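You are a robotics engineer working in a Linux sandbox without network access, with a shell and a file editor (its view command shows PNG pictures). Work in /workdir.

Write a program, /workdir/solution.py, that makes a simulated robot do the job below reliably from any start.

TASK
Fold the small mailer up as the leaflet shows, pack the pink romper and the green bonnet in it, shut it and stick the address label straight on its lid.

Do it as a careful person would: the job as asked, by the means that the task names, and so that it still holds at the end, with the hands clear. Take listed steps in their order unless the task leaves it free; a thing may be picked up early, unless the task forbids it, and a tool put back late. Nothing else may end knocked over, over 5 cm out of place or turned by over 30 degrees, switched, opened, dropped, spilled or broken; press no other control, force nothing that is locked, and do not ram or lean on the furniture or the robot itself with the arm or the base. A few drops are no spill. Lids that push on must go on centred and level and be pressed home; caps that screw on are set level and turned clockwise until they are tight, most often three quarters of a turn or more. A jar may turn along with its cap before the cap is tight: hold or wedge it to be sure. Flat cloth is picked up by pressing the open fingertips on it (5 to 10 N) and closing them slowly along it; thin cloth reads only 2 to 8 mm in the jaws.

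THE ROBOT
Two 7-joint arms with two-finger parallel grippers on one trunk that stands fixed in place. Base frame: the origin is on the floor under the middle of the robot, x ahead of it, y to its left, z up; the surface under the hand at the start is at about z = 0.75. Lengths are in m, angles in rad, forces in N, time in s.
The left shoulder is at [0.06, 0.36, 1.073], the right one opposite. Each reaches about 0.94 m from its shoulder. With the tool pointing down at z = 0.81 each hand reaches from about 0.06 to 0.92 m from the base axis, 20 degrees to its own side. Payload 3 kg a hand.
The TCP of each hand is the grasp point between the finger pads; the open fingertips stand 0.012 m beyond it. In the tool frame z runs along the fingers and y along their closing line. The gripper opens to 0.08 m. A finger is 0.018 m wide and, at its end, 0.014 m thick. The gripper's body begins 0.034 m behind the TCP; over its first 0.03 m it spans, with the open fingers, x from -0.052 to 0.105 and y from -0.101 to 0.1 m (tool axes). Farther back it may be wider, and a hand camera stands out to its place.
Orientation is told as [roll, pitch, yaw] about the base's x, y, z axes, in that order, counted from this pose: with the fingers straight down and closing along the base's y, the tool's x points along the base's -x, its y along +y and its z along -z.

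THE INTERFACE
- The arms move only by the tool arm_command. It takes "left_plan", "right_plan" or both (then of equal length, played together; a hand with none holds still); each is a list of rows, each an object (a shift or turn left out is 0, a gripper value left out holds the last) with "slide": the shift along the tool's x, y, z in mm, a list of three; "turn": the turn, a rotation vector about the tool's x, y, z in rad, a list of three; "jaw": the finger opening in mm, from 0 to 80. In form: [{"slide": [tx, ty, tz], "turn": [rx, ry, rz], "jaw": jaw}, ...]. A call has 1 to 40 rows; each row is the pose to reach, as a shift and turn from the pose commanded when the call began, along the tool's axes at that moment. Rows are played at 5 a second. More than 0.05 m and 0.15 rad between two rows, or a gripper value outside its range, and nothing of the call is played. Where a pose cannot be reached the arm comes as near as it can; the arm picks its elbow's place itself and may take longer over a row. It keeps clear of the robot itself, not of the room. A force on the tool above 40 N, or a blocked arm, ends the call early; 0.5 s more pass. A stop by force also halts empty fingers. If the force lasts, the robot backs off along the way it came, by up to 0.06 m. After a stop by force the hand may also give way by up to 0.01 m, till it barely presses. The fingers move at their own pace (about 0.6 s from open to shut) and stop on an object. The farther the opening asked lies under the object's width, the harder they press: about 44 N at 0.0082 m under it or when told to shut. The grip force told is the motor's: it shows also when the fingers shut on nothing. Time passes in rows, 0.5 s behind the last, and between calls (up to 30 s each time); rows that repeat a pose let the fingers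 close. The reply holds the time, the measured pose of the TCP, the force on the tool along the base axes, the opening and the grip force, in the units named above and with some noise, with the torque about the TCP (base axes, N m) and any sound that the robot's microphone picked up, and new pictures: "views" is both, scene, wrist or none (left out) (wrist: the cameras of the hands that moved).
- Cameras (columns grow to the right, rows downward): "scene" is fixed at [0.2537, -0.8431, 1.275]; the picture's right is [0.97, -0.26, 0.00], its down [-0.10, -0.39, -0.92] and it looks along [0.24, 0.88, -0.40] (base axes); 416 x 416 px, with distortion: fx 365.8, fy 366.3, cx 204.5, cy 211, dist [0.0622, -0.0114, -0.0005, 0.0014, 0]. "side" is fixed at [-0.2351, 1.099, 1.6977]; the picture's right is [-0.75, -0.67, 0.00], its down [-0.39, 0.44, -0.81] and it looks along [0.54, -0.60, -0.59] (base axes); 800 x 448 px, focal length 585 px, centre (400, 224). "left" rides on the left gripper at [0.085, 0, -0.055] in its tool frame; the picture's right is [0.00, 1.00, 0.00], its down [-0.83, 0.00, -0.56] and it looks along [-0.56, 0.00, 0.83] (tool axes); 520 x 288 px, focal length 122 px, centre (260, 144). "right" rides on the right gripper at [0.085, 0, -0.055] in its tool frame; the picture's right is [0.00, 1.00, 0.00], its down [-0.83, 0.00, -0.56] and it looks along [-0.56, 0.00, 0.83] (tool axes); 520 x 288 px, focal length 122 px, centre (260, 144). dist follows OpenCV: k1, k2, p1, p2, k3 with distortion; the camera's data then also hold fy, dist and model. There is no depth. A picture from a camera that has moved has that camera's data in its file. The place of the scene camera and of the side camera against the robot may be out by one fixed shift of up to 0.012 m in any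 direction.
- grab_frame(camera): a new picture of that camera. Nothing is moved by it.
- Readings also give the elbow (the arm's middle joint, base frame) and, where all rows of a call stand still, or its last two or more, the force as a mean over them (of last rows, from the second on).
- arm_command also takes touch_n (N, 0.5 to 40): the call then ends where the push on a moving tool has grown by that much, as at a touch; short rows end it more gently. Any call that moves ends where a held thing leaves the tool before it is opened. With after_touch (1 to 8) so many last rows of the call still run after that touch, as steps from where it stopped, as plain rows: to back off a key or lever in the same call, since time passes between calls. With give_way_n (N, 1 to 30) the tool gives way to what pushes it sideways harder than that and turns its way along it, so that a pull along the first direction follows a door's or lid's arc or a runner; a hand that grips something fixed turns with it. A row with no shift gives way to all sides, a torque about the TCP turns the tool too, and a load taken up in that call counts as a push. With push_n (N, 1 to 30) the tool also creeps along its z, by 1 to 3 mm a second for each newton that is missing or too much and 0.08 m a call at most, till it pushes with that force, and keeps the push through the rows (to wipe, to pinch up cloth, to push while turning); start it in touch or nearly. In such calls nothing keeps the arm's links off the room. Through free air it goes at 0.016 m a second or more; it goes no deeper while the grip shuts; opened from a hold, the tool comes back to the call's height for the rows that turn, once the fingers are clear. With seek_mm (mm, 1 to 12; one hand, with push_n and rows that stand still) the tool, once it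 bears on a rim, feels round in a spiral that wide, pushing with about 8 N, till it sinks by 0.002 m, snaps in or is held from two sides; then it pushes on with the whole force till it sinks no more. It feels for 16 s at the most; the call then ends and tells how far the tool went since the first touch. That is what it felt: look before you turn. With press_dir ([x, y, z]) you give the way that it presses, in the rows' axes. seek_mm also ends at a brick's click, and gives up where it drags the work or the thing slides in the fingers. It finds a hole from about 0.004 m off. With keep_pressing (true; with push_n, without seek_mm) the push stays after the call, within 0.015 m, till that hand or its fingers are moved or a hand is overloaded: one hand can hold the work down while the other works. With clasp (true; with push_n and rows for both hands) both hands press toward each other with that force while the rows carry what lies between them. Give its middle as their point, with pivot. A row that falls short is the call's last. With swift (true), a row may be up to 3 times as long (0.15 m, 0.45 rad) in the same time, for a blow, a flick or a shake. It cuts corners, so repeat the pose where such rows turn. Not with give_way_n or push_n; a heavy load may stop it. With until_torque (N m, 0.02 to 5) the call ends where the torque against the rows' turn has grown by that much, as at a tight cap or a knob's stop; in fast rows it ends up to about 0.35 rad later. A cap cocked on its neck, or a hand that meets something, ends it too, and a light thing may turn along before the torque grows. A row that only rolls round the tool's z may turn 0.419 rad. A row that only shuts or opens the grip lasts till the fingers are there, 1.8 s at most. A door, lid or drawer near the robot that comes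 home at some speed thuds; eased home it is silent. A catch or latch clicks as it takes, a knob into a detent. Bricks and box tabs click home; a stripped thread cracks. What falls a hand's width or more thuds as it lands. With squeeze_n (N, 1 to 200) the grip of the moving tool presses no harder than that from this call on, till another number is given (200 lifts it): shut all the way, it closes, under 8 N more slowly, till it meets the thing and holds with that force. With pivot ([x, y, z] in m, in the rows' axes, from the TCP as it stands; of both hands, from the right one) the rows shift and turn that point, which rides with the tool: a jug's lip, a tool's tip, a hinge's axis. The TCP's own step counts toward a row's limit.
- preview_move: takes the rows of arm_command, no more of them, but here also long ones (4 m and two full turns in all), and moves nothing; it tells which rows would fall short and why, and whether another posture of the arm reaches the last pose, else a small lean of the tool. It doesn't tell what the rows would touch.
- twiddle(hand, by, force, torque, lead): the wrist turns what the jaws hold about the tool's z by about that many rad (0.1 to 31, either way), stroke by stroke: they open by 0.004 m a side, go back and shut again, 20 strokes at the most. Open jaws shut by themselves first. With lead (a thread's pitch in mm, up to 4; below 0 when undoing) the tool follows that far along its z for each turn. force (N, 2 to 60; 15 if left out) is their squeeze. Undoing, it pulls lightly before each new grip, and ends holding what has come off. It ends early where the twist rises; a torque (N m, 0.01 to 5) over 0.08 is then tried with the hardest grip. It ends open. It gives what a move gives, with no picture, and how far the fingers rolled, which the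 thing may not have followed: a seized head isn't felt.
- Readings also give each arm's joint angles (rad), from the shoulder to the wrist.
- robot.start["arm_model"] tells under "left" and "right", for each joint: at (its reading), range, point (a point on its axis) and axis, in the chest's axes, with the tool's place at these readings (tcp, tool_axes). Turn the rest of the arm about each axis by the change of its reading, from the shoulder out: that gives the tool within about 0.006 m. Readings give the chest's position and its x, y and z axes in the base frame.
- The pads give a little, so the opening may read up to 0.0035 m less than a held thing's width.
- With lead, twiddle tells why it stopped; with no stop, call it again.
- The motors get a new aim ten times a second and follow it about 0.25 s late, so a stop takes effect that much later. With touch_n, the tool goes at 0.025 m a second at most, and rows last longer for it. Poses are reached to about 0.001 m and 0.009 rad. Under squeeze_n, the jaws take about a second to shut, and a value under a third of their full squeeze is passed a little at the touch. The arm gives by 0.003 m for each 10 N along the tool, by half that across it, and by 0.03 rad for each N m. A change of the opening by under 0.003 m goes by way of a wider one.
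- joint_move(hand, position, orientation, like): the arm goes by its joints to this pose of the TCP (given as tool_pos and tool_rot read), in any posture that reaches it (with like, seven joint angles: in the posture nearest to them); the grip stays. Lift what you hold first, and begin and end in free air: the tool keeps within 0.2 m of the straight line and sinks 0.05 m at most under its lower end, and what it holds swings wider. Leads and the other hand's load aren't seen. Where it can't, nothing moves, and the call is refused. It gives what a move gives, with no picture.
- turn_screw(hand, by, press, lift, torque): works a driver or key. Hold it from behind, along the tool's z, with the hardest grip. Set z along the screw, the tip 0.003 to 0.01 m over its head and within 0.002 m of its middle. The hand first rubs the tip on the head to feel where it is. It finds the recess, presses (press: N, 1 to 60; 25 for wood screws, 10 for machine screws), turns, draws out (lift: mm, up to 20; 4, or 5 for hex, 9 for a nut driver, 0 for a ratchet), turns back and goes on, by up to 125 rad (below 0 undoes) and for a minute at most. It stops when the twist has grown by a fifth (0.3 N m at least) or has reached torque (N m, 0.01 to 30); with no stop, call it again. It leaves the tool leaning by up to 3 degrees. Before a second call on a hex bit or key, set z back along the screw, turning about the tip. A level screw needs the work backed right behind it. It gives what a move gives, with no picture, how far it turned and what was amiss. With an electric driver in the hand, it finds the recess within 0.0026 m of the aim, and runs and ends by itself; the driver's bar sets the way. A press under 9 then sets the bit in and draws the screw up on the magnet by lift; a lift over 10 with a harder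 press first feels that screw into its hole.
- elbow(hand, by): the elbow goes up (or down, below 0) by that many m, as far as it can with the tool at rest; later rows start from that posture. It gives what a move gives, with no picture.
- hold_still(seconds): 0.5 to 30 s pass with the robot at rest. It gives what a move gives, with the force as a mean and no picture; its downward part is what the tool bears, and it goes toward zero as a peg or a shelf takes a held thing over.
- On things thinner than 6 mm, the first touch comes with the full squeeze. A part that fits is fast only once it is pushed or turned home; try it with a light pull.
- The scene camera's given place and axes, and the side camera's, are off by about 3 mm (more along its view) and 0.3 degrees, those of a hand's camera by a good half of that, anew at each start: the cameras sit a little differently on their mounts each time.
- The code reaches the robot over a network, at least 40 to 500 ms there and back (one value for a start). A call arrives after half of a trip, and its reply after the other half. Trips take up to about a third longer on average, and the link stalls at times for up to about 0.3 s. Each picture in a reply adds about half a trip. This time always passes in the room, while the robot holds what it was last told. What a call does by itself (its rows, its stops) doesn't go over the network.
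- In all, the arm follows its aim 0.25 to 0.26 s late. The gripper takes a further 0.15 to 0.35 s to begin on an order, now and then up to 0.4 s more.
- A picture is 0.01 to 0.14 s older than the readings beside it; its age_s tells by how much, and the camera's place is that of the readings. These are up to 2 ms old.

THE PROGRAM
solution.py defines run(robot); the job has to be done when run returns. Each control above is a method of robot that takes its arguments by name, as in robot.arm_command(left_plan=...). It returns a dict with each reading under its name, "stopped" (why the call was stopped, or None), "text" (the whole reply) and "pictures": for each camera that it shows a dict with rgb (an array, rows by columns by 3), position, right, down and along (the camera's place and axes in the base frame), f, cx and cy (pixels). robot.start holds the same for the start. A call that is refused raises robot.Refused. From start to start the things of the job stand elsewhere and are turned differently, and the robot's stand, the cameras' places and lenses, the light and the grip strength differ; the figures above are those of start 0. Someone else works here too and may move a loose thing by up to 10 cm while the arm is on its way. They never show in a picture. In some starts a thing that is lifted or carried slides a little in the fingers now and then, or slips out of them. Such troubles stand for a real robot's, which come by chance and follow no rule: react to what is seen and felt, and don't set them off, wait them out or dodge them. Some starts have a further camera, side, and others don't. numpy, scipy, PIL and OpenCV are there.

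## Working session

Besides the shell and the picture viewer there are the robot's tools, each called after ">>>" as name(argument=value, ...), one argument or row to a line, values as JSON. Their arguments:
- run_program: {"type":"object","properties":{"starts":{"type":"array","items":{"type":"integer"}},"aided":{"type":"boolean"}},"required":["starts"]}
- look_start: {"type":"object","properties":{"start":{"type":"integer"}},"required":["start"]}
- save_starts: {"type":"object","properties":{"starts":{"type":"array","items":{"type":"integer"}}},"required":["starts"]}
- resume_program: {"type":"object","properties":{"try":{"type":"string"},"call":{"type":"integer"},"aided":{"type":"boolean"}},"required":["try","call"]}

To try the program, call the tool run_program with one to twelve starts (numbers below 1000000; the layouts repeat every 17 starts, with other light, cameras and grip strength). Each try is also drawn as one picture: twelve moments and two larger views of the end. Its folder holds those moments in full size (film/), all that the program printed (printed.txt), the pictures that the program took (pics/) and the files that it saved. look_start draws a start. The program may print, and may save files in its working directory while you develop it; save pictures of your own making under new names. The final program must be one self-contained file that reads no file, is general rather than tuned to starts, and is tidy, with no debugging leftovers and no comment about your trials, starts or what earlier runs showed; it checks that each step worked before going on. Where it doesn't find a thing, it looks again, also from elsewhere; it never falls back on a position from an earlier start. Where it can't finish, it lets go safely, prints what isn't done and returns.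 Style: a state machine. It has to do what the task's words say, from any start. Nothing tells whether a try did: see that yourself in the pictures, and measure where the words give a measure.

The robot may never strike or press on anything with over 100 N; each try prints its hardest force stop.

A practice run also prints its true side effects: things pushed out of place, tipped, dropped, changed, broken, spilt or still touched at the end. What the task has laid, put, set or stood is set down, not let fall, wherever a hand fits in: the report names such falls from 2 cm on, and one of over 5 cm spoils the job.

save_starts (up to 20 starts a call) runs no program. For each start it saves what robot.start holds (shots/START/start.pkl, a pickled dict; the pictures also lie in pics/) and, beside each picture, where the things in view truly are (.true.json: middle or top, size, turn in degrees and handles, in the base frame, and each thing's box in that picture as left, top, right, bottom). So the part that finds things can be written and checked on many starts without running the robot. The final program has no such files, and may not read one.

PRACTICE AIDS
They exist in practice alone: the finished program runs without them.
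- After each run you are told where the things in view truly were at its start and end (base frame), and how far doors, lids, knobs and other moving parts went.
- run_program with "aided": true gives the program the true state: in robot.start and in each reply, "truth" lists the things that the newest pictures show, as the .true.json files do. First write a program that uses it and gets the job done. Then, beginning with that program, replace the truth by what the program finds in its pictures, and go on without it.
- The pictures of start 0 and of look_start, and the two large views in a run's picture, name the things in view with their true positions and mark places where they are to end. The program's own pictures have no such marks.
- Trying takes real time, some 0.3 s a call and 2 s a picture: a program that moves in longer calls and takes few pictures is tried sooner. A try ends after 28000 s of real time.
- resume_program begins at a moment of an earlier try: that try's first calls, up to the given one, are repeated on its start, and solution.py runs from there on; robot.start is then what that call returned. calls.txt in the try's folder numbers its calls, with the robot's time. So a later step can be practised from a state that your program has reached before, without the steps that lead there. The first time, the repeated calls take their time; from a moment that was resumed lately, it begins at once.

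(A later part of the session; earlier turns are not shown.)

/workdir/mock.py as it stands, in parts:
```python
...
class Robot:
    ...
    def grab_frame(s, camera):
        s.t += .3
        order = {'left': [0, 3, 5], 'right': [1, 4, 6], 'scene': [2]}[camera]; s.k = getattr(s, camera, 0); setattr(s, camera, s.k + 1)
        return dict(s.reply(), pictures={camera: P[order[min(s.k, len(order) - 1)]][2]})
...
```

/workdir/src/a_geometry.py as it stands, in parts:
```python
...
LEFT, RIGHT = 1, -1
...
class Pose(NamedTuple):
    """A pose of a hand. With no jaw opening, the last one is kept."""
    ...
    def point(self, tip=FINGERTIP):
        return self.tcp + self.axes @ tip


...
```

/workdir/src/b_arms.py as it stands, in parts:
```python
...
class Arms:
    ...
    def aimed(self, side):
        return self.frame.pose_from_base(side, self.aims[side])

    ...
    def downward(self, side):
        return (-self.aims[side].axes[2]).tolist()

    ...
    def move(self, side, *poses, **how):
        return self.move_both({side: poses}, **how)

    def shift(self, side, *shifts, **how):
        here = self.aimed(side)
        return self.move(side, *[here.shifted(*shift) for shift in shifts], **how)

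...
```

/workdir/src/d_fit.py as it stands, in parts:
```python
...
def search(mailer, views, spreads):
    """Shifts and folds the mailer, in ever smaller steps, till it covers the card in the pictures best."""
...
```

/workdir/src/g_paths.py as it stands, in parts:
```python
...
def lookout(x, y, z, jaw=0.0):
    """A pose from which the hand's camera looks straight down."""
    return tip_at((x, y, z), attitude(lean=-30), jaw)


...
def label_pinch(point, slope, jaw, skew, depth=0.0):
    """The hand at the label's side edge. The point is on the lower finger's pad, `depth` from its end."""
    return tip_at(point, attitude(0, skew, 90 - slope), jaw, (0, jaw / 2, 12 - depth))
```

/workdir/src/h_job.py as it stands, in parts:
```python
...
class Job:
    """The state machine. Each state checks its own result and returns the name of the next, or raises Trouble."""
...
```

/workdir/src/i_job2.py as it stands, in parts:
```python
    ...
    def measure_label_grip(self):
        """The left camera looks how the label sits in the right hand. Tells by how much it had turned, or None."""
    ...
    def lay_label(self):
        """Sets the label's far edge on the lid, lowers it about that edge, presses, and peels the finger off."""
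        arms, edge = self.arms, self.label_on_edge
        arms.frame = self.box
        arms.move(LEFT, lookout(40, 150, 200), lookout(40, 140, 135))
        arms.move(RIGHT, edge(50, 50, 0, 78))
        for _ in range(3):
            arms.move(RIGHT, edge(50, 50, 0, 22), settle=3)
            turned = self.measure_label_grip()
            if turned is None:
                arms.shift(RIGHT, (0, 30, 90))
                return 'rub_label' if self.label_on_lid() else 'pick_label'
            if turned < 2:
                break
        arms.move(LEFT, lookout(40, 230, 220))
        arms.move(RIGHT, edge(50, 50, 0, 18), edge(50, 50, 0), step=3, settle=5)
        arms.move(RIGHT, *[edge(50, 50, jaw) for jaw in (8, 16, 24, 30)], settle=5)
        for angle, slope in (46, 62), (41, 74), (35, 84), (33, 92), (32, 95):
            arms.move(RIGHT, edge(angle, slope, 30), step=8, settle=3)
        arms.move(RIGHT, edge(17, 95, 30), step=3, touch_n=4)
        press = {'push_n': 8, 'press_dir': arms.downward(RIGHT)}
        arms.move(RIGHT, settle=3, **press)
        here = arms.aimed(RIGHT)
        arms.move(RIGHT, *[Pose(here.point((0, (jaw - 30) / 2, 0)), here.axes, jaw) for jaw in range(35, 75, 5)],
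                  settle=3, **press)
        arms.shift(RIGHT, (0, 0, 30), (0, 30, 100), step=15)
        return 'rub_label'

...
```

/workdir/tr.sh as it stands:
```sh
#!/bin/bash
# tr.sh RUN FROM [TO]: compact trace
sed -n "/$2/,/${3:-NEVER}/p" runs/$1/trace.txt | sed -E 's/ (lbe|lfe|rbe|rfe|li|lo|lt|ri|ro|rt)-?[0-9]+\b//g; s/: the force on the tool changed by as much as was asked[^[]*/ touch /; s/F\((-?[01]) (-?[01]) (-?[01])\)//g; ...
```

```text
truly, at the start (base frame, m): small mailer middle [0.341, 0.1, 0.751], turned -88.0 degrees; pink romper middle [0.355, 0.414, 0.758], turned -3.0 degrees; small mailer inside top [0.345, 0.101, 0.753], turned -88.0 degrees; green bonnet middle [0.319, 0.537, 0.759], turned 48.0 degrees; address label middle [0.291, -0.298, 0.825], turned -80.0 degrees; small mailer right lid wing middle [0.505, -0.009, 0.751], turned to 0.0 degrees (shut 90.0, open 0.0); small mailer lid middle [0.501, 0.106, 0.751], turned to -0.0 degrees (shut 90.0, open 0.0); small mailer right back ear middle [0.424, -0.018, 0.751], turned to 0.0 degrees (shut 90.0, open 0.0); small mailer back wall middle [0.422, 0.103, 0.751], turned to -0.0 degrees (shut 90.0, open 0.0); small mailer tuck flap middle [0.577, 0.109, 0.751], turned to -0.0 degrees (shut 90.0, open 0.0); small mailer right outer wall middle [0.346, -0.035, 0.751], turned to -0.0 degrees (shut 90.0, open 0.0); small mailer right wall top middle [0.347, -0.071, 0.751], turned to -0.0 degrees (shut 90.0, open 0.0); small mailer left lid wing middle [0.496, 0.222, 0.751], turned to 0.0 degrees (shut 90.0, open 0.0); small mailer left back ear middle [0.416, 0.224, 0.751], turned to 0.0 degrees (shut 90.0, open 0.0); small mailer right inner wall middle [0.348, -0.106, 0.751], turned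 to -0.0 degrees (shut 90.0, open 0.0); small mailer right front ear middle [0.266, -0.023, 0.751], turned to -0.0 degrees (shut 90.0, open 0.0)
truly, at the end (base frame, m): small mailer middle [0.553, 0.029, 0.751], turned -88.0 degrees; pink romper middle [0.554, 0.027, 0.76]; small mailer inside top [0.557, 0.029, 0.753], turned -88.0 degrees; green bonnet middle [0.556, 0.029, 0.773]; address label middle [0.593, -0.187, 0.971], turned -65.0 degrees; small mailer right wall top middle [0.556, -0.071, 0.816], turned to 92.0 degrees (shut 90.0, open 0.0); small mailer left wall top middle [0.549, 0.129, 0.817], turned to 87.5 degrees (shut 90.0, open 0.0); small mailer left lid wing middle [0.552, 0.122, 0.791], turned to 89.1 degrees (shut 90.0, open 0.0); small mailer right lid wing middle [0.559, -0.06, 0.791], turned to 95.4 degrees (shut 90.0, open 0.0); small mailer right outer wall middle [0.556, -0.074, 0.784], turned to 89.6 degrees (shut 90.0, open 0.0); small mailer left outer wall middle [0.549, 0.133, 0.784], turned to 89.6 degrees (shut 90.0, open 0.0); small mailer left inner wall middle [0.549, 0.126, 0.785], turned to 91.8 degrees (shut 90.0, open 0.0); small mailer right inner wall middle [0.556, -0.067, 0.785], turned to 87.4 degrees (shut 90.0, open 0.0); small mailer right back ear middle [0.583, -0.07, 0.782], turned to 89.4 degrees (shut 90.0, open 0.0); small mailer right front ear middle [0.526, -0.072, 0.784], turned to 89.4 degrees (shut 90.0, open 0.0); small mailer left back ear middle [0.576, 0.13, 0.782], turned to 89.4 degrees (shut 90.0, open 0.0)
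truly, parts that move: small mailer right lid wing turns from 90 (shut) to 0 (open) degrees: 0 at the start, -1.5 to 161.6 on the way, 95.4 at the end; small mailer lid turns from 90 (shut) to 0 (open) degrees: -0 at the start, -0.3 to 92.4 on the way, 92.3 at the end; small mailer right back ear turns from 90 (shut) to 0 (open) degrees: 0 at the start, -1.2 to 136 on the way, 89.4 at the end; small mailer back wall turns from 90 (shut) to 0 (open) degrees: -0 at the start, -0 to 91.2 on the way, 90.5 at the end; small mailer tuck flap turns from 90 (shut) to 0 (open) degrees: -0 at the start, -0.6 to 115.3 on the way, 87.1 at the end; small mailer right outer wall turns from 90 (shut) to 0 (open) degrees: -0 at the start, -0 to 90.4 on the way, 89.6 at the end; small mailer right wall top turns from 90 (shut) to 0 (open) degrees: -0 at the start, -0 to 95.2 on the way, 92 at the end; small mailer left lid wing turns from 90 (shut) to 0 (open) degrees: 0 at the start, 0 to 142.1 on the way, 89.1 at the end
TROUBLE rub_label 369 the label is not on the lid
Could not rub the label down: the label is not on the lid.
TROUBLE rub_label 385 the label is not on the lid
Could not rub the label down: the label is not on the lid.
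TROUBLE rub_label 401 the label is not on the lid
Could not rub the label down: the label is not on the lid.
Not done: rub the label down.
END rub_label t=843 wall=1790

start 61: the program ran to its end; ended at 910 s after 398 calls; force stops 0; side effects: none; picture: runs/076_start61/film.png
truly, at the start (base frame, m): small mailer middle [0.347, 0.1, 0.751], turned -90.0 degrees; pink romper middle [0.339, 0.425, 0.758], turned -15.0 degrees; small mailer inside top [0.351, 0.1, 0.753], turned -90.0 degrees; green bonnet middle [0.352, 0.58, 0.759], turned -179.0 degrees; address label middle [0.293, -0.284, 0.825], turned -71.0 degrees; small mailer tuck flap middle [0.583, 0.1, 0.751], turned to -0.0 degrees (shut 90.0, open 0.0); front flap middle [0.879, 0.165, 0.877], turned to 0.0 degrees (shut 0.0, open 90.0); small mailer right lid wing middle [0.507, -0.016, 0.751], turned to 0.0 degrees (shut 90.0, open 0.0); small mailer lid middle [0.507, 0.1, 0.751], turned to -0.0 degrees (shut 90.0, open 0.0); mailer leaflet middle [0.99, 0.108, 1.05], turned -90.0 degrees; small mailer left inner wall middle [0.347, 0.307, 0.751], turned to -0.0 degrees (shut 90.0, open 0.0); small mailer right back ear middle [0.426, -0.021, 0.751], turned to 0.0 degrees (shut 90.0, open 0.0); front flap middle [0.873, 0.166, 0.793], turned to 0.0 degrees (shut 0.0, open 90.0); bagged navy top middle [0.617, 0.527, 0.782], turned -88.0 degrees; small mailer left wall top middle [0.347, 0.272, 0.751], turned to -0.0 degrees (shut 90.0, open 0.0); small mailer back wall middle [0.428, 0.1, 0.751], turned to -0.0 degrees (shut 90.0, open 0.0)
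truly, at the end (base frame, m): small mailer middle [0.55, 0.056, 0.751], turned -89.0 degrees; pink romper middle [0.543, 0.051, 0.76]; small mailer inside top [0.554, 0.056, 0.753], turned -89.0 degrees; green bonnet middle [0.552, 0.052, 0.773]; address label middle [0.548, 0.059, 0.816], turned -82.0 degrees; small mailer right wall top middle [0.552, -0.044, 0.817], turned to 84.4 degrees (shut 90.0, open 0.0); small mailer left wall top middle [0.548, 0.156, 0.817], turned to 89.0 degrees (shut 90.0, open 0.0); small mailer right outer wall middle [0.552, -0.047, 0.784], turned to 89.6 degrees (shut 90.0, open 0.0); small mailer right lid wing middle [0.555, -0.034, 0.791], turned to 95.8 degrees (shut 90.0, open 0.0); small mailer right front ear middle [0.522, -0.045, 0.784], turned to 89.4 degrees (shut 90.0, open 0.0); small mailer left lid wing middle [0.552, 0.148, 0.791], turned to 89.1 degrees (shut 90.0, open 0.0); small mailer left outer wall middle [0.548, 0.16, 0.784], turned to 89.6 degrees (shut 90.0, open 0.0); small mailer right inner wall middle [0.552, -0.04, 0.786], turned to 94.9 degrees (shut 90.0, open 0.0); small mailer left front ear middle [0.519, 0.156, 0.784], turned to 89.4 degrees (shut 90.0, open 0.0); small mailer left inner wall middle [0.549, 0.152, 0.785], turned to 90.4 degrees (shut 90.0, open 0.0); small mailer right back ear middle [0.579, -0.044, 0.783], turned to 89.4 degrees (shut 90.0, open 0.0)
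truly, parts that move: small mailer tuck flap turns from 90 (shut) to 0 (open) degrees: -0 at the start, -0.7 to 115.7 on the way, 86.2 at the end; front flap turns from 0 (shut) to 90 (open) degrees: 0 at the start, 0 to 0 on the way, 0 at the end; small mailer right lid wing turns from 90 (shut) to 0 (open) degrees: 0 at the start, -1.5 to 162.3 on the way, 95.8 at the end; small mailer lid turns from 90 (shut) to 0 (open) degrees: -0 at the start, -0.2 to 93.2 on the way, 93.1 at the end; small mailer left inner wall turns from 90 (shut) to 0 (open) degrees: -0 at the start, -0 to 109.1 on the way, 90.4 at the end; small mailer right back ear turns from 90 (shut) to 0 (open) degrees: 0 at the start, -1.2 to 139.8 on the way, 89.4 at the end; front flap turns from 0 (shut) to 90 (open) degrees: 0 at the start, 0 to 0 on the way, 0 at the end; small mailer left wall top turns from 90 (shut) to 0 (open) degrees: -0 at the start, -0.8 to 98.8 on the way, 89 at the end
Not done: the label is not straight, but sticks 6 degrees askew.
END rub_label t=908 wall=1806

start 60: the program ran to its end; ended at 965 s after 400 calls; force stops 0; side effects: none; picture: runs/076_start60/film.png
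truly, at the start (base frame, m): small mailer middle [0.488, -0.049, 0.751], turned -91.0 degrees; pink romper middle [0.526, 0.274, 0.758], turned 7.0 degrees; small mailer inside top [0.492, -0.049, 0.753], turned -91.0 degrees; green bonnet middle [0.495, 0.393, 0.759], turned 9.0 degrees; address label middle [0.458, -0.452, 0.825], turned -81.0 degrees; small mailer right inner wall middle [0.484, -0.256, 0.751], turned to -0.0 degrees (shut 90.0, open 0.0); small mailer right wall top middle [0.485, -0.221, 0.751], turned to -0.0 degrees (shut 90.0, open 0.0); small mailer right back ear middle [0.565, -0.171, 0.751], turned to 0.0 degrees (shut 90.0, open 0.0); small mailer right outer wall middle [0.485, -0.185, 0.751], turned to -0.0 degrees (shut 90.0, open 0.0); small mailer right lid wing middle [0.646, -0.167, 0.751], turned to 0.0 degrees (shut 90.0, open 0.0); label feeder middle [0.501, -0.445, 0.787], turned -81.0 degrees; small mailer right front ear middle [0.406, -0.169, 0.751], turned to -0.0 degrees (shut 90.0, open 0.0); small mailer back wall middle [0.569, -0.05, 0.751], turned to -0.0 degrees (shut 90.0, open 0.0); small mailer lid middle [0.648, -0.052, 0.751], turned to -0.0 degrees (shut 90.0, open 0.0); bagged navy top middle [0.767, 0.377, 0.782], turned -88.0 degrees; small mailer left inner wall middle [0.492, 0.158, 0.751], turned to -0.0 degrees (shut 90.0, open 0.0)
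truly, at the end (base frame, m): small mailer middle [0.546, -0.021, 0.751], turned -88.0 degrees; pink romper middle [0.547, -0.022, 0.76]; small mailer inside top [0.55, -0.021, 0.753], turned -88.0 degrees; green bonnet middle [0.539, -0.017, 0.776]; address label middle [0.545, -0.015, 0.816], turned -85.0 degrees; small mailer right wall top middle [0.55, -0.122, 0.817], turned to 85.6 degrees (shut 90.0, open 0.0); small mailer left wall top middle [0.543, 0.079, 0.817], turned to 87.4 degrees (shut 90.0, open 0.0); small mailer right lid wing middle [0.552, -0.113, 0.791], turned to 90.8 degrees (shut 90.0, open 0.0); small mailer right outer wall middle [0.55, -0.125, 0.784], turned to 89.6 degrees (shut 90.0, open 0.0); small mailer left lid wing middle [0.546, 0.071, 0.791], turned to 89.1 degrees (shut 90.0, open 0.0); small mailer right inner wall middle [0.549, -0.118, 0.785], turned to 93.8 degrees (shut 90.0, open 0.0); small mailer left outer wall middle [0.543, 0.082, 0.784], turned to 89.6 degrees (shut 90.0, open 0.0); small mailer right front ear middle [0.521, -0.122, 0.783], turned to 89.4 degrees (shut 90.0, open 0.0); small mailer left front ear middle [0.515, 0.078, 0.783], turned to 89.4 degrees (shut 90.0, open 0.0); small mailer left inner wall middle [0.543, 0.075, 0.785], turned to 91.9 degrees (shut 90.0, open 0.0); small mailer right back ear middle [0.576, -0.121, 0.782], turned to 89.4 degrees (shut 90.0, open 0.0)
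truly, parts that move: small mailer right inner wall turns from 90 (shut) to 0 (open) degrees: -0 at the start, -0 to 111.5 on the way, 93.8 at the end; small mailer right wall top turns from 90 (shut) to 0 (open) degrees: -0 at the start, -0 to 92 on the way, 85.6 at the end; small mailer right back ear turns from 90 (shut) to 0 (open) degrees: 0 at the start, -1.1 to 133.7 on the way, 89.4 at the end; small mailer right outer wall turns from 90 (shut) to 0 (open) degrees: -0 at the start, -0 to 90.4 on the way, 89.6 at the end; small mailer right lid wing turns from 90 (shut) to 0 (open) degrees: 0 at the start, -1 to 153.4 on the way, 90.8 at the end; small mailer right front ear turns from 90 (shut) to 0 (open) degrees: -0 at the start, -4.2 to 135.7 on the way, 89.4 at the end; small mailer back wall turns from 90 (shut) to 0 (open) degrees: -0 at the start, -0 to 133.5 on the way, 90.6 at the end; small mailer lid turns from 90 (shut) to 0 (open) degrees: -0 at the start, -1.5 to 92.2 on the way, 92.2 at the end
The mailer is packed, shut and labelled.
END rub_label t=962 wall=1853

start 58: the program ran to its end; ended at 911 s after 401 calls; force stops 0; side effects: none; picture: runs/076_start58/film.png
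truly, at the start (base frame, m): small mailer middle [0.418, 0.049, 0.751], turned -90.0 degrees; pink romper middle [0.431, 0.367, 0.758], turned 4.0 degrees; small mailer inside top [0.422, 0.049, 0.753], turned -90.0 degrees; green bonnet middle [0.388, 0.493, 0.759], turned -75.0 degrees; address label middle [0.372, -0.328, 0.825], turned -76.0 degrees; small mailer right lid wing middle [0.577, -0.067, 0.751], turned to 0.0 degrees (shut 90.0, open 0.0); small mailer right back ear middle [0.497, -0.072, 0.751], turned to 0.0 degrees (shut 90.0, open 0.0); bagged navy top middle [0.667, 0.477, 0.782], turned -88.0 degrees; small mailer left inner wall middle [0.418, 0.256, 0.751], turned to -0.0 degrees (shut 90.0, open 0.0); small mailer tuck flap middle [0.654, 0.049, 0.751], turned to -0.0 degrees (shut 90.0, open 0.0); small mailer lid middle [0.578, 0.049, 0.751], turned to -0.0 degrees (shut 90.0, open 0.0); small mailer left wall top middle [0.418, 0.221, 0.751], turned to -0.0 degrees (shut 90.0, open 0.0); small mailer right inner wall middle [0.417, -0.157, 0.751], turned to -0.0 degrees (shut 90.0, open 0.0); small mailer right wall top middle [0.417, -0.122, 0.751], turned to -0.0 degrees (shut 90.0, open 0.0); bagged grey top middle [0.629, -0.391, 0.783], turned -91.0 degrees; small mailer right outer wall middle [0.417, -0.087, 0.751], turned to -0.0 degrees (shut 90.0, open 0.0)
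truly, at the end (base frame, m): small mailer middle [0.551, 0.015, 0.751], turned -89.0 degrees; pink romper middle [0.557, 0.015, 0.76]; small mailer inside top [0.555, 0.015, 0.753], turned -89.0 degrees; green bonnet middle [0.55, 0.032, 0.772]; address label middle [0.55, 0.019, 0.816], turned -83.0 degrees; small mailer right wall top middle [0.553, -0.086, 0.817], turned to 82.5 degrees (shut 90.0, open 0.0); small mailer left wall top middle [0.548, 0.115, 0.817], turned to 88.7 degrees (shut 90.0, open 0.0); small mailer right lid wing middle [0.558, -0.077, 0.791], turned to 89.6 degrees (shut 90.0, open 0.0); small mailer left lid wing middle [0.553, 0.107, 0.791], turned to 89.1 degrees (shut 90.0, open 0.0); small mailer right outer wall middle [0.554, -0.089, 0.784], turned to 89.6 degrees (shut 90.0, open 0.0); small mailer left outer wall middle [0.548, 0.118, 0.784], turned to 89.5 degrees (shut 90.0, open 0.0); small mailer left front ear middle [0.517, 0.114, 0.785], turned to 89.3 degrees (shut 90.0, open 0.0); small mailer right front ear middle [0.522, -0.086, 0.785], turned to 89.4 degrees (shut 90.0, open 0.0); small mailer right inner wall middle [0.553, -0.082, 0.786], turned to 96.8 degrees (shut 90.0, open 0.0); small mailer left inner wall middle [0.549, 0.111, 0.785], turned to 90.7 degrees (shut 90.0, open 0.0); small mailer right back ear middle [0.581, -0.085, 0.783], turned to 89.4 degrees (shut 90.0, open 0.0)
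truly, parts that move: small mailer right lid wing turns from 90 (shut) to 0 (open) degrees: 0 at the start, -1.3 to 151 on the way, 89.6 at the end; small mailer right back ear turns from 90 (shut) to 0 (open) degrees: 0 at the start, -1.2 to 138.8 on the way, 89.4 at the end; small mailer left inner wall turns from 90 (shut) to 0 (open) degrees: -0 at the start, -0 to 109.7 on the way, 90.7 at the end; small mailer tuck flap turns from 90 (shut) to 0 (open) degrees: -0 at the start, -1.7 to 115 on the way, 85.2 at the end; small mailer lid turns from 90 (shut) to 0 (open) degrees: -0 at the start, -2.5 to 94 on the way, 94 at the end; small mailer left wall top turns from 90 (shut) to 0 (open) degrees: -0 at the start, -0.8 to 99.3 on the way, 88.7 at the end; small mailer right inner wall turns from 90 (shut) to 0 (open) degrees: -0 at the start, -0 to 111.3 on the way, 96.8 at the end; small mailer right wall top turns from 90 (shut) to 0 (open) degrees: -0 at the start, -0 to 92 on the way, 82.5 at the end
The mailer is packed, shut and labelled.
END rub_label t=909 wall=1838
```

```bash
cd /workdir; for d in runs/076_*; do echo "$d $(grep LOOK $d/trace.txt | tail -n 1 | sed -e 's/.*true(/true(/' | cut -c1-24)"; awk '/== lay_label/,/== rub_label/' $d/trace.txt | python3 -c "
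import sys,re
out=[]
for l in sys.stdin:
    if 'LABEL' in l: out.append('{'+re.sub(r'\s+',' ',l.strip()[10:])+'}')
    m=re.search(r'lab\(([^)]*)\) y(\S+) t(\d+)',l); r=re.search(r' R\(([^)]*)\)',l)
    if m and r and out: out.append('%s|%s y%s t%s;'%(r[1].split()[2],m[1],m[2],m[3]))
print('  '+' '.join(out))
"; done
```

```text
runs/076_start51 true(552.7 29.3 1.9) lfe
  {[ 8.4 -15. 0. ] true ([8.0, -13.5, -16.3], -4.1, 24)} 89.1|549 50 83 y-5 t14; 94.8|549 53 83 y-6 t11; 89.3|549 48 80 y-7 t18; 82.7|549 44 78 y-8 t32; 76.7|549 39 80 y-10 t33; 73.8|549 37 82 y-12 t40; 72.6|549 36 82 y-13 t42; 72.8|550 36 82 y-13 t41; 70.8|550 -4 81 y-12 t41; 166.7|551 -40 164 y-11 t44;
runs/076_start52 true(550.0 -24.0 1.1) lf
  {[ 1. -1.8 0. ] true ([2.4, -2.0, -0.9], 1.0, 53)} 99.0|546 -12 87 y3 t44; 107.1|546 -13 87 y2 t43; 100.7|546 -16 85 y3 t39; 93.3|546 -21 84 y4 t32; 86.1|546 -25 82 y6 t26; 81.9|545 -28 81 y7 t24; 80.4|545 -29 80 y6 t24; 67.3|546 -34 74 y7 t3; 66.3|546 -34 74 y7 t3; 67.3|546 -31 66 y6 t3; 162.4|546 -31 66 y7 t3;
runs/076_start53 true(551.7 62.7 0.8) lbe
  {[-3.8 -0.8 7. ] true ([-3.9, -1.1, -1.6], 12.6, 54)} 116.1|551 66 103 y2 t54; {[-0.2 -0. 1. ] true ([0.4, -0.4, -1.6], 1.5, 54)} 92.8|552 71 85 y0 t38; 102.5|552 73 85 y0 t41; 96.3|552 69 85 y1 t36; 89.3|551 64 83 y2 t30; 81.3|551 59 81 y4 t24; 78.3|552 58 80 y6 t23; 77.4|552 57 80 y6 t23; 68.2|552 53 75 y7 t3; 67.6|552 53 74 y7 t3; 69.2|553 56 66 y7 t3; 165.4|552 55 66 y7 t3;
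runs/076_start54 true(548.0 -30.0 2.8) lf
  {[-1.6 1.8 8. ] true ([-0.7, 0.7, -1.4], 13.5, 53)} 119.1|545 -24 105 y3 t53; {[-0.4 -0. -0.5] true ([1.1, -0.8, -1.4], 0.5, 53)} 95.2|545 -17 86 y3 t39; 104.2|546 -16 85 y2 t39; 98.7|545 -22 85 y1 t34; 90.2|546 -28 82 y1 t27; 83.1|546 -35 80 y1 t21; 79.5|546 -39 79 y0 t21; 78.1|546 -41 79 y0 t20; 67.3|547 -45 75 y0 t3; 66.7|547 -45 74 y0 t3; 67.8|548 -41 66 y0 t3;
runs/076_start55 true(544.7 -21.0 2.5) lf
  {[-0.4 0.8 7. ] true ([0.9, -0.3, -1.5], 11.8, 53)} 116.9|542 -15 103 y4 t53; {[-0.4 -0.4 0.5] true ([1.4, -0.6, -1.5], 0.8, 53)} 94.2|541 -11 85 y3 t39; 103.4|541 -9 86 y4 t39; 97.5|541 -10 85 y5 t36; 90.2|540 -11 83 y5 t32; 83.0|540 -12 81 y5 t26; 79.1|540 -13 80 y5 t25; 77.4|541 -13 79 y5 t25; 67.6|541 -17 73 y5 t9; 66.6|542 -17 71 y5 t3; 67.8|542 -14 66 y5 t3; 164.2|542 -15 66 y5 t3;
runs/076_start56 true(552.0 -24.7 0.6) lb
  {[-0.4 1.2 2.5] true ([0.8, 1.5, -1.4], 5.6, 53)} 121.0|550 -22 105 y1 t53; {[-0. -0.4 0.5] true ([1.3, -0.8, -1.5], 0.6, 53)} 96.8|548 -15 86 y0 t37; 107.3|547 -9 84 y-5 t33; 100.5|545 -12 67 y-8 t1; 94.1|545 -12 67 y-8 t1; 81.5|545 -12 67 y-8 t1; 79.1|545 -12 67 y-8 t1; 68.3|545 -12 66 y-8 t2; 66.3|545 -12 66 y-8 t3; 67.5|546 -7 66 y-8 t3; 165.7|546 -7 66 y-8 t3;
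runs/076_start58 true(551.0 14.7 1.7) lfe
  {[ 0.6 -2. -2. ] true ([1.5, -3.9, -0.4], -1.2, 53)} 121.7|547 22 107 y4 t53; {[ 0.6 -0. 0.5] true ([1.4, -1.6, -1.4], 2.8, 53)} 98.2|547 26 87 y2 t44; 107.1|547 27 87 y3 t42; 101.2|547 26 87 y3 t40; 95.6|547 24 86 y3 t38; 86.7|547 22 83 y2 t31; 81.7|547 23 82 y4 t26; 79.5|547 23 80 y3 t26; 67.4|547 18 73 y7 t9; 66.9|547 18 73 y7 t6; 68.0|548 21 66 y7 t3; 163.2|547 20 66 y7 t3;
runs/076_start60 true(546.3 -21.3 1.9) lf
  {[-1.6 -3.8 2. ] true ([-0.7, -4.4, -1.3], 2.7, 53)} 116.6|543 -16 104 y2 t53; {[-0. -0.4 -0.5] true ([0.6, -0.7, -1.9], -0.3, 53)} 95.0|543 -10 86 y3 t42; 105.1|543 -9 87 y3 t42; 98.4|542 -10 86 y3 t40; 91.3|543 -11 85 y5 t34; 83.9|542 -11 82 y5 t28; 79.2|542 -10 81 y5 t28; 78.4|543 -11 81 y4 t28; 67.2|543 -17 72 y6 t3; 67.7|544 -13 66 y5 t3; 162.9|544 -14 66 y5 t3;
runs/076_start61 true(550.0 56.0 1.1) lfe
  {[-0.8 -1.2 -2. ] true ([1.3, -2.2, -1.2], -1.5, 53)} 118.3|547 59 103 y3 t54; {[-0. -0. 0.5] true ([1.1, -0.8, -0.2], 1.8, 54)} 96.9|547 64 86 y2 t40; 106.1|547 66 86 y4 t40; 99.4|547 64 85 y4 t35; 91.9|546 63 83 y5 t30; 84.3|546 61 81 y5 t23; 80.7|546 60 80 y5 t22; 78.9|547 60 79 y5 t23; 67.7|546 55 72 y8 t3; 67.0|546 55 72 y8 t3; 68.3|547 60 66 y8 t3; 164.2|547 60 66 y8 t3;
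runs/076_start63 true(551.3 -27.7 0.3) lb
  {[ 5.6 -2.2 4. ] true ([5.1, -1.5, -0.9], 4.3, 53)} 116.0|548 -22 103 y-2 t53; {[-0. 0.8 -3. ] true ([-0.6, -0.1, -1.4], -2.0, 53)} 117.9|548 -22 103 y3 t53; {[ 0.4 -0. 0. ] true ([-0.3, -0.6, -1.7], 2.9, 53)} 96.4|549 -16 87 y2 t39; 106.7|549 -16 87 y2 t42; 99.5|548 -21 86 y1 t36; 92.7|548 -24 85 y4 t30; 85.0|548 -28 82 y6 t24; 80.3|548 -32 81 y6 t21; 68.5|548 -38 76 y6 t2; 66.2|548 -37 74 y6 t3; 67.4|548 -35 66 y6 t3; 163.6|548 -36 66 y6 t3;
runs/076_start64 true(551.0 -17.3 1.1) lb
  {[-1.2 -2.6 0. ] true ([1.0, -2.4, -0.9], 2.8, 53)} 97.3|548 -9 87 y4 t42; 106.0|548 -10 87 y3 t40; 99.8|549 -15 85 y2 t36; 92.5|549 -22 83 y0 t29; 84.7|549 -28 81 y0 t23; 80.7|549 -31 80 y-1 t21; 78.2|549 -33 79 y-1 t20; 67.1|549 -38 75 y-1 t3; 67.8|550 -32 66 y-1 t3; 164.6|550 -33 66 y-1 t3;
runs/076_start67 true(552.0 -20.7 1.7) lb
  {[ 0.4 -0. 0. ] true ([1.5, -0.2, -1.2], 2.7, 53)} 97.1|550 -9 86 y3 t39; 106.7|549 -9 86 y2 t40; 99.2|550 -16 84 y-1 t33; 92.8|551 -23 82 y-1 t28; 84.5|552 -30 80 y0 t21; 81.0|552 -33 79 y0 t20; 79.8|552 -34 79 y0 t19; 67.5|552 -38 75 y0 t3; 66.6|552 -37 75 y0 t3; 67.8|552 -32 66 y0 t3; 164.6|552 -34 66 y0 t3;
```

```bash
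cd /workdir && sed -n '/^def attitude/,/^def against/p' src/a_geometry.py; sed -n '/def held_label/,$p' src/f_eyes.py; sed -n 78,100p src/e_things.py; cat > /tmp/x_lab.py <<'E'

def lay_label(self):
    arms, edge = self.arms, self.label_on_edge
    arms.frame = self.box
    arms.move(LEFT, lookout(40, 150, 200), lookout(40, 140, 135))
    arms.move(RIGHT, edge(50, 50, 0, 78))
    for _ in range(3):
        arms.move(RIGHT, edge(50, 50, 0, 22), settle=3)
        turned = self.measure_label_grip()
        if turned < 2: break
    arms.move(LEFT, lookout(40, 270, 240))
    x, y, skew = self.label_grip
    def at(slope, reach, rise, jaw=0):
        return label_pinch((x, reach + y - 30 - 30, 66 + rise), slope, jaw, skew)
    def shot(): self.robot.grab_frame(camera='right')
    for step in (50, 32, 38), (60, 35, 33), (70, 39.5, 26), (80, 41, 20), (90, 43, 14), (92, 44, 10):
        arms.move(RIGHT, at(*step), step=3, settle=2); shot()
    arms.move(RIGHT, *[at(92, 44, 10, j) for j in (6, 12, 18, 24)], settle=2); shot()
    arms.move(RIGHT, at(102, 44, 10, 24), step=3, settle=2); shot()
    arms.move(RIGHT, at(104, 44, 0, 24), step=2, touch_n=4); shot()
    press = {'push_n': 8, 'press_dir': arms.downward(RIGHT)}
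    arms.move(RIGHT, settle=3, **press)
    here = arms.aimed(RIGHT)
    arms.move(RIGHT, *[Pose(here.point((0, (jaw - 24) / 2, 0)), here.axes, jaw) for jaw in range(29, 70, 5)], settle=3, **press); shot()
    arms.shift(RIGHT, (0, 0, 30), step=15); shot()
    arms.shift(RIGHT, (0, 30, 70), step=15); shot()
    return 'rub_label'
Job.lay_label = lay_label
E
python3 build.py fall=0 recover=0 stop=rub_label extra=/tmp/x_lab.py resume=072_start43:lay_label,076_start56:lay_label,076_start51:pick_label
cat > /tmp/sheet.py <<'E'
import glob,sys
from PIL import Image
fs=sorted(glob.glob('/workdir/runs/%s/pics/*_right.png'%sys.argv[1])); print(len(fs))
a=int(sys.argv[2]) if len(sys.argv)>2 else 0
ims=[Image.open(f).crop((190,110,340,260)).resize((330,330),Image.LANCZOS) for f in fs[a:a+12]]
o=Image.new('RGB',(330*4,330*((len(ims)+3)//4)))
for i,m in enumerate(ims): o.paste(m,(330*(i%4),330*(i//4)))
o.save('/tmp/v.png')
E
```

```text
def attitude(yaw=0.0, lean=0.0, tilt=0.0):
    """Tool axes of a hand that points down. Its top leans toward the robot and tilts toward its own side."""
    return rot('x', -tilt) @ rot('y', -lean) @ rot('z', yaw) @ DOWN


class Pose(NamedTuple):
    """A pose of a hand. With no jaw opening, the last one is kept."""
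    tcp: np.ndarray
    axes: np.ndarray
    jaw: Optional[float] = None

    def shifted(self, x=0.0, y=0.0, z=0.0):
        return self._replace(tcp=self.tcp + (x, y, z))

    def opened(self, jaw):
        return self._replace(jaw=jaw)

    def turned(self, turn, centre):
        return Pose(centre + turn @ (self.tcp - centre), turn @ self.axes, self.jaw)

    def point(self, tip=FINGERTIP):
        return self.tcp + self.axes @ tip


def tip_at(point, axes, jaw=None, tip=FINGERTIP):
    """The pose that puts the tool's point `tip` at `point`."""
    return Pose(np.asarray(point, float) - axes @ tip, axes, jaw)


def against(point, normal, axes, jaw=0.0, finger=0):
    def held_label(self, camera, plane):
        """The label's x, y and yaw in the plane in which a hand holds it, or None."""
        return find_label(self.views(camera)[0], plane, 18, 24)
        found.append((contrast, Frame(*guess.to_base((x, y, 0))[:2], guess.yaw + yaw)))
    contrast, garment = max(found, key=lambda pair: pair[0], default=(0, None))
    return garment if contrast > 0.35 else None


def find_label(view, plane, span, turn, height=0.0):
    """The label's x, y and yaw in a plane, within `span` and `turn` of its middle, or None."""
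    whiteness = np.log(view.rgb.min(2) + 10)
    half = (span + 65, span + 65)
    rough, contrast = best_rectangle(visible_plan(view, whiteness, plane, half, height, 1.0), 1.0, LABEL_SIZE,
                                     around((0, 0, 0), (span, span, turn), (3, 3, 4)), 7)
    if contrast < 0.2:
        return None
    image = visible_plan(view, view.rgb.min(2), plane, half, height, 0.4)
    return best_rectangle(image, 0.4, LABEL_SIZE, around(rough, (3.2, 3.2, 4), (0.4, 0.4, 0.5)), 3.5)[0]


def find_left_end(views, x, y):
    """The y at which the free table ends, at `x` and to the left of a blank that lies at `y`."""
    frame, half, cell = Frame(x, y), (50, 420), 4.0
    free = np.max([view.plan(view.table | view.card, frame, half, cell=cell) for view in views], 0) > 0.5
    taken = np.flatnonzero(np.convolve(free.mean(0) < 0.7, np.ones(5), 'same') == 5) * cell - half[1]
    return y + float(taken[taken > BLANK_REACH].min(initial=half[1]))
072_start43 lay_label call 337 t 762.7
076_start56 lay_label call 342 t 800.1
076_start51 pick_label call 333 t 748.4
```

>>> resume_program(
  try="072_start43",
  call=337,
  aided=true,
)

```text
start 43: the program ran to its end; ended at 780 s after 6 calls; force stops 0; side effects: order label is still touched; picture: runs/077_start43/film.png
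truly, at the start (base frame, m): small mailer middle [0.488, -0.049, 0.751], turned -91.0 degrees; pink romper middle [0.526, 0.274, 0.758], turned 7.0 degrees; small mailer inside top [0.492, -0.049, 0.753], turned -91.0 degrees; green bonnet middle [0.495, 0.393, 0.759], turned 9.0 degrees; address label middle [0.458, -0.452, 0.825], turned -81.0 degrees; bagged navy top middle [0.767, 0.377, 0.782], turned -88.0 degrees; label feeder middle [0.501, -0.445, 0.787], turned -81.0 degrees; small mailer right inner wall middle [0.484, -0.256, 0.751], turned to -0.0 degrees (shut 90.0, open 0.0); small mailer right wall top middle [0.485, -0.221, 0.751], turned to -0.0 degrees (shut 90.0, open 0.0); small mailer right back ear middle [0.565, -0.171, 0.751], turned to 0.0 degrees (shut 90.0, open 0.0); small mailer right lid wing middle [0.646, -0.167, 0.751], turned to 0.0 degrees (shut 90.0, open 0.0); small mailer right outer wall middle [0.485, -0.185, 0.751], turned to -0.0 degrees (shut 90.0, open 0.0); small mailer left inner wall middle [0.492, 0.158, 0.751], turned to -0.0 degrees (shut 90.0, open 0.0); small mailer left wall top middle [0.491, 0.123, 0.751], turned to -0.0 degrees (shut 90.0, open 0.0); bagged checked shirt middle [0.822, 0.391, 0.763], turned -89.0 degrees; small mailer left lid wing middle [0.65, 0.064, 0.751], turned to 0.0 degrees (shut 90.0, open 0.0)
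truly, at the end (base frame, m): address label middle [0.558, -0.041, 0.842], turned -89.0 degrees; small mailer lid middle [0.557, -0.05, 0.814], turned to 91.6 degrees (shut 90.0, open 0.0); small mailer tuck flap middle [0.511, -0.05, 0.783], turned to 87.9 degrees (shut 90.0, open 0.0); small mailer front wall middle [0.506, -0.051, 0.784], turned to 84.9 degrees (shut 90.0, open 0.0); small mailer right wall top middle [0.559, -0.15, 0.817], turned to 85.8 degrees (shut 90.0, open 0.0); small mailer back wall middle [0.605, -0.049, 0.784], turned to 91.2 degrees (shut 90.0, open 0.0); small mailer right front ear middle [0.529, -0.15, 0.784], turned to 89.4 degrees (shut 90.0, open 0.0); small mailer left wall top middle [0.555, 0.051, 0.817], turned to 86.2 degrees (shut 90.0, open 0.0); small mailer right inner wall middle [0.559, -0.146, 0.785], turned to 93.6 degrees (shut 90.0, open 0.0); small mailer right outer wall middle [0.559, -0.153, 0.784], turned to 89.6 degrees (shut 90.0, open 0.0); small mailer left lid wing middle [0.558, 0.043, 0.791], turned to 89.1 degrees (shut 90.0, open 0.0); small mailer left inner wall middle [0.555, 0.047, 0.785], turned to 93.1 degrees (shut 90.0, open 0.0); small mailer left front ear middle [0.525, 0.05, 0.784], turned to 89.4 degrees (shut 90.0, open 0.0); small mailer left outer wall middle [0.555, 0.054, 0.784], turned to 89.6 degrees (shut 90.0, open 0.0); bagged navy top middle [0.767, 0.377, 0.782], turned -88.0 degrees; bagged checked shirt middle [0.822, 0.391, 0.763], turned -89.0 degrees
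truly, parts that move: small mailer right inner wall turns from 90 (shut) to 0 (open) degrees: -0 at the start, -0 to 93.6 on the way, 93.6 at the end; small mailer right wall top turns from 90 (shut) to 0 (open) degrees: -0 at the start, -0 to 85.8 on the way, 85.8 at the end; small mailer right back ear turns from 90 (shut) to 0 (open) degrees: 0 at the start, 0 to 0 on the way, 0 at the end; small mailer right lid wing turns from 90 (shut) to 0 (open) degrees: 0 at the start, 0 to 0 on the way, 0 at the end; small mailer right outer wall turns from 90 (shut) to 0 (open) degrees: -0 at the start, -0 to 89.6 on the way, 89.6 at the end; small mailer left inner wall turns from 90 (shut) to 0 (open) degrees: -0 at the start, -0 to 93.1 on the way, 93.1 at the end; small mailer left wall top turns from 90 (shut) to 0 (open) degrees: -0 at the start, -0 to 86.2 on the way, 86.2 at the end; small mailer left lid wing turns from 90 (shut) to 0 (open) degrees: 0 at the start, 0 to 89.1 on the way, 89.1 at the end
, line 1865, in state
    try: return f()
                ~^^
  File "solution.py", line 1898, in lay_label
    arms.move(RIGHT, at(*step), step=3, settle=2); shot()
                                                   ~~~~^^
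  File "solution.py", line 1896, in shot
    def shot(): self.robot.grab_frame(camera='right')
                ^^^^^^^^^^
AttributeError: 'Job' object has no attribute 'robot'

END lay_label t=780 wall=21
```

```bash
cd /workdir && sed -i "s/def shot(): self.robot.grab_frame/def shot(): arms.robot.grab_frame/" /tmp/x_lab.py && python3 build.py fall=0 recover=0 stop=rub_label extra=/tmp/x_lab.py resume=072_start43:lay_label,076_start56:lay_label,076_start51:pick_label
```

```text
072_start43 lay_label call 337 t 762.7
076_start56 lay_label call 342 t 800.1
076_start51 pick_label call 333 t 748.4
```

>>> resume_program(
  try="072_start43",
  call=337,
  aided=true,
)

```text
start 43: the program ran to its end; ended at 800 s after 30 calls; force stops 0; side effects: none; picture: runs/078_start43/film.png
truly, at the start (base frame, m): small mailer middle [0.488, -0.049, 0.751], turned -91.0 degrees; pink romper middle [0.526, 0.274, 0.758], turned 7.0 degrees; small mailer inside top [0.492, -0.049, 0.753], turned -91.0 degrees; green bonnet middle [0.495, 0.393, 0.759], turned 9.0 degrees; address label middle [0.458, -0.452, 0.825], turned -81.0 degrees; bagged navy top middle [0.767, 0.377, 0.782], turned -88.0 degrees; label feeder middle [0.501, -0.445, 0.787], turned -81.0 degrees; small mailer right inner wall middle [0.484, -0.256, 0.751], turned to -0.0 degrees (shut 90.0, open 0.0); small mailer right wall top middle [0.485, -0.221, 0.751], turned to -0.0 degrees (shut 90.0, open 0.0); small mailer right back ear middle [0.565, -0.171, 0.751], turned to 0.0 degrees (shut 90.0, open 0.0); small mailer right lid wing middle [0.646, -0.167, 0.751], turned to 0.0 degrees (shut 90.0, open 0.0); small mailer right outer wall middle [0.485, -0.185, 0.751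], turned to -0.0 degrees (shut 90.0, open 0.0); small mailer left inner wall middle [0.492, 0.158, 0.751], turned to -0.0 degrees (shut 90.0, open 0.0); small mailer left wall top middle [0.491, 0.123, 0.751], turned to -0.0 degrees (shut 90.0, open 0.0); bagged checked shirt middle [0.822, 0.391, 0.763], turned -89.0 degrees; small mailer left lid wing middle [0.65, 0.064, 0.751], turned to 0.0 degrees (shut 90.0, open 0.0)
truly, at the end (base frame, m): address label middle [0.558, -0.035, 0.816], turned -87.0 degrees; small mailer right wall top middle [0.559, -0.146, 0.817], turned to 85.8 degrees (shut 90.0, open 0.0); small mailer lid middle [0.558, -0.046, 0.814], turned to 91.8 degrees (shut 90.0, open 0.0); small mailer right inner wall middle [0.559, -0.142, 0.785], turned to 93.6 degrees (shut 90.0, open 0.0); small mailer front wall middle [0.506, -0.047, 0.784], turned to 84.9 degrees (shut 90.0, open 0.0); small mailer tuck flap middle [0.512, -0.047, 0.783], turned to 87.6 degrees (shut 90.0, open 0.0); small mailer right outer wall middle [0.559, -0.149, 0.784], turned to 89.6 degrees (shut 90.0, open 0.0); small mailer back wall middle [0.605, -0.045, 0.784], turned to 91.0 degrees (shut 90.0, open 0.0); small mailer left wall top middle [0.556, 0.054, 0.817], turned to 86.2 degrees (shut 90.0, open 0.0); small mailer left lid wing middle [0.558, 0.047, 0.791], turned to 89.1 degrees (shut 90.0, open 0.0); small mailer left inner wall middle [0.556, 0.05, 0.785], turned to 93.1 degrees (shut 90.0, open 0.0); small mailer left front ear middle [0.526, 0.054, 0.784], turned to 89.4 degrees (shut 90.0, open 0.0); small mailer left outer wall middle [0.556, 0.058, 0.784], turned to 89.6 degrees (shut 90.0, open 0.0); bagged navy top middle [0.767, 0.377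, 0.782], turned -88.0 degrees; bagged checked shirt middle [0.822, 0.391, 0.763], turned -89.0 degrees; label feeder middle [0.5, -0.445, 0.787], turned -82.0 degrees
truly, parts that move: small mailer right inner wall turns from 90 (shut) to 0 (open) degrees: -0 at the start, -0 to 93.6 on the way, 93.6 at the end; small mailer right wall top turns from 90 (shut) to 0 (open) degrees: -0 at the start, -0 to 85.8 on the way, 85.8 at the end; small mailer right back ear turns from 90 (shut) to 0 (open) degrees: 0 at the start, 0 to 0 on the way, 0 at the end; small mailer right lid wing turns from 90 (shut) to 0 (open) degrees: 0 at the start, 0 to 0 on the way, 0 at the end; small mailer right outer wall turns from 90 (shut) to 0 (open) degrees: -0 at the start, -0 to 89.6 on the way, 89.6 at the end; small mailer left inner wall turns from 90 (shut) to 0 (open) degrees: -0 at the start, -0 to 93.1 on the way, 93.1 at the end; small mailer left wall top turns from 90 (shut) to 0 (open) degrees: -0 at the start, -0 to 86.2 on the way, 86.2 at the end; small mailer left lid wing turns from 90 (shut) to 0 (open) degrees: 0 at the start, 0 to 89.1 on the way, 89.1 at the end
END rub_label t=800 wall=80
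```

```bash
cd /workdir && W=200 ./tr.sh 078_start43 1 30 | sed -e 's/\[.*lab(/lab(/'; python3 /tmp/sheet.py 078_start43
```

```text
338 t771 lay_label:1886  L(40.8 139.0 134.5)w0.0  lab(459 -454 161) y8 t53]
339 t774 lay_label:1887  R(-30.4 -2.8 175.8)w0.5  lab(557 -47 163) y-1 t53]
340 t776 lay_label:1889  R(-31.6 -1.5 121.0)w0.5  lab(556 -45 108) y-1 t53]
   LABEL got [-0.8 -3.8 -1. ] true ([0.6, -4.4, -0.9], -1.0, 53)
342 t778 lay_label:1892  L(39.6 269.6 240.5)w0.0  lab(556 -46 108) y-1 t53]
343 t780 lay_label:1898  R(-29.0 1.1 105.1)w0.5  lab(558 -42 92) y1 t52]
345 t782 lay_label:1898  R(-29.1 -1.3 99.8)w0.5  lab(558 -42 89) y1 t48]
347 t783 lay_label:1898  R(-28.8 -6.3 92.8)w0.5  lab(559 -46 86) y1 t37]
349 t785 lay_label:1898  R(-29.3 -7.9 87.1)w0.5  lab(558 -48 83) y1 t28]
351 t786 lay_label:1898  R(-28.9 -10.2 81.1)w0.5  lab(558 -51 81) y0 t21]
353 t788 lay_label:1898  R(-29.4 -11.2 76.5)w0.5  lab(558 -52 78) y0 t15]
355 t790 lay_label:1899  R(-29.4 1.5 76.4)w24.3  lab(558 -36 79) y0 t23]
357 t791 lay_label:1900  R(-28.4 0.8 74.3)w24.3  lab(559 -38 78) y0 t20]
359 t793 lay_label:1901  R(-29.3 1.0 71.1)w24.1 STOP stopped in row 5 (right hand) touch lab(558 -37 75) y2 t13]
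361 t794 lay_label:1903  R(-29.2 1.2 70.5)F(1 -1 7)w23.8  lab(558 -37 75) y2 t10]
362 t797 lay_label:1905  R(-29.1 -19.1 75.0)F(-1 2 7)w69.5  lab(559 -34 66) y3 t3]
364 t798 lay_label:1906  R(-29.5 -21.6 101.3)w69.4  lab(558 -35 66) y3 t3]
366 t800 lay_label:1907  R(-29.3 -49.3 171.6)w69.4  lab(558 -35 66) y3 t3]
== rub_label call 367 t=800 wall 80
12
```

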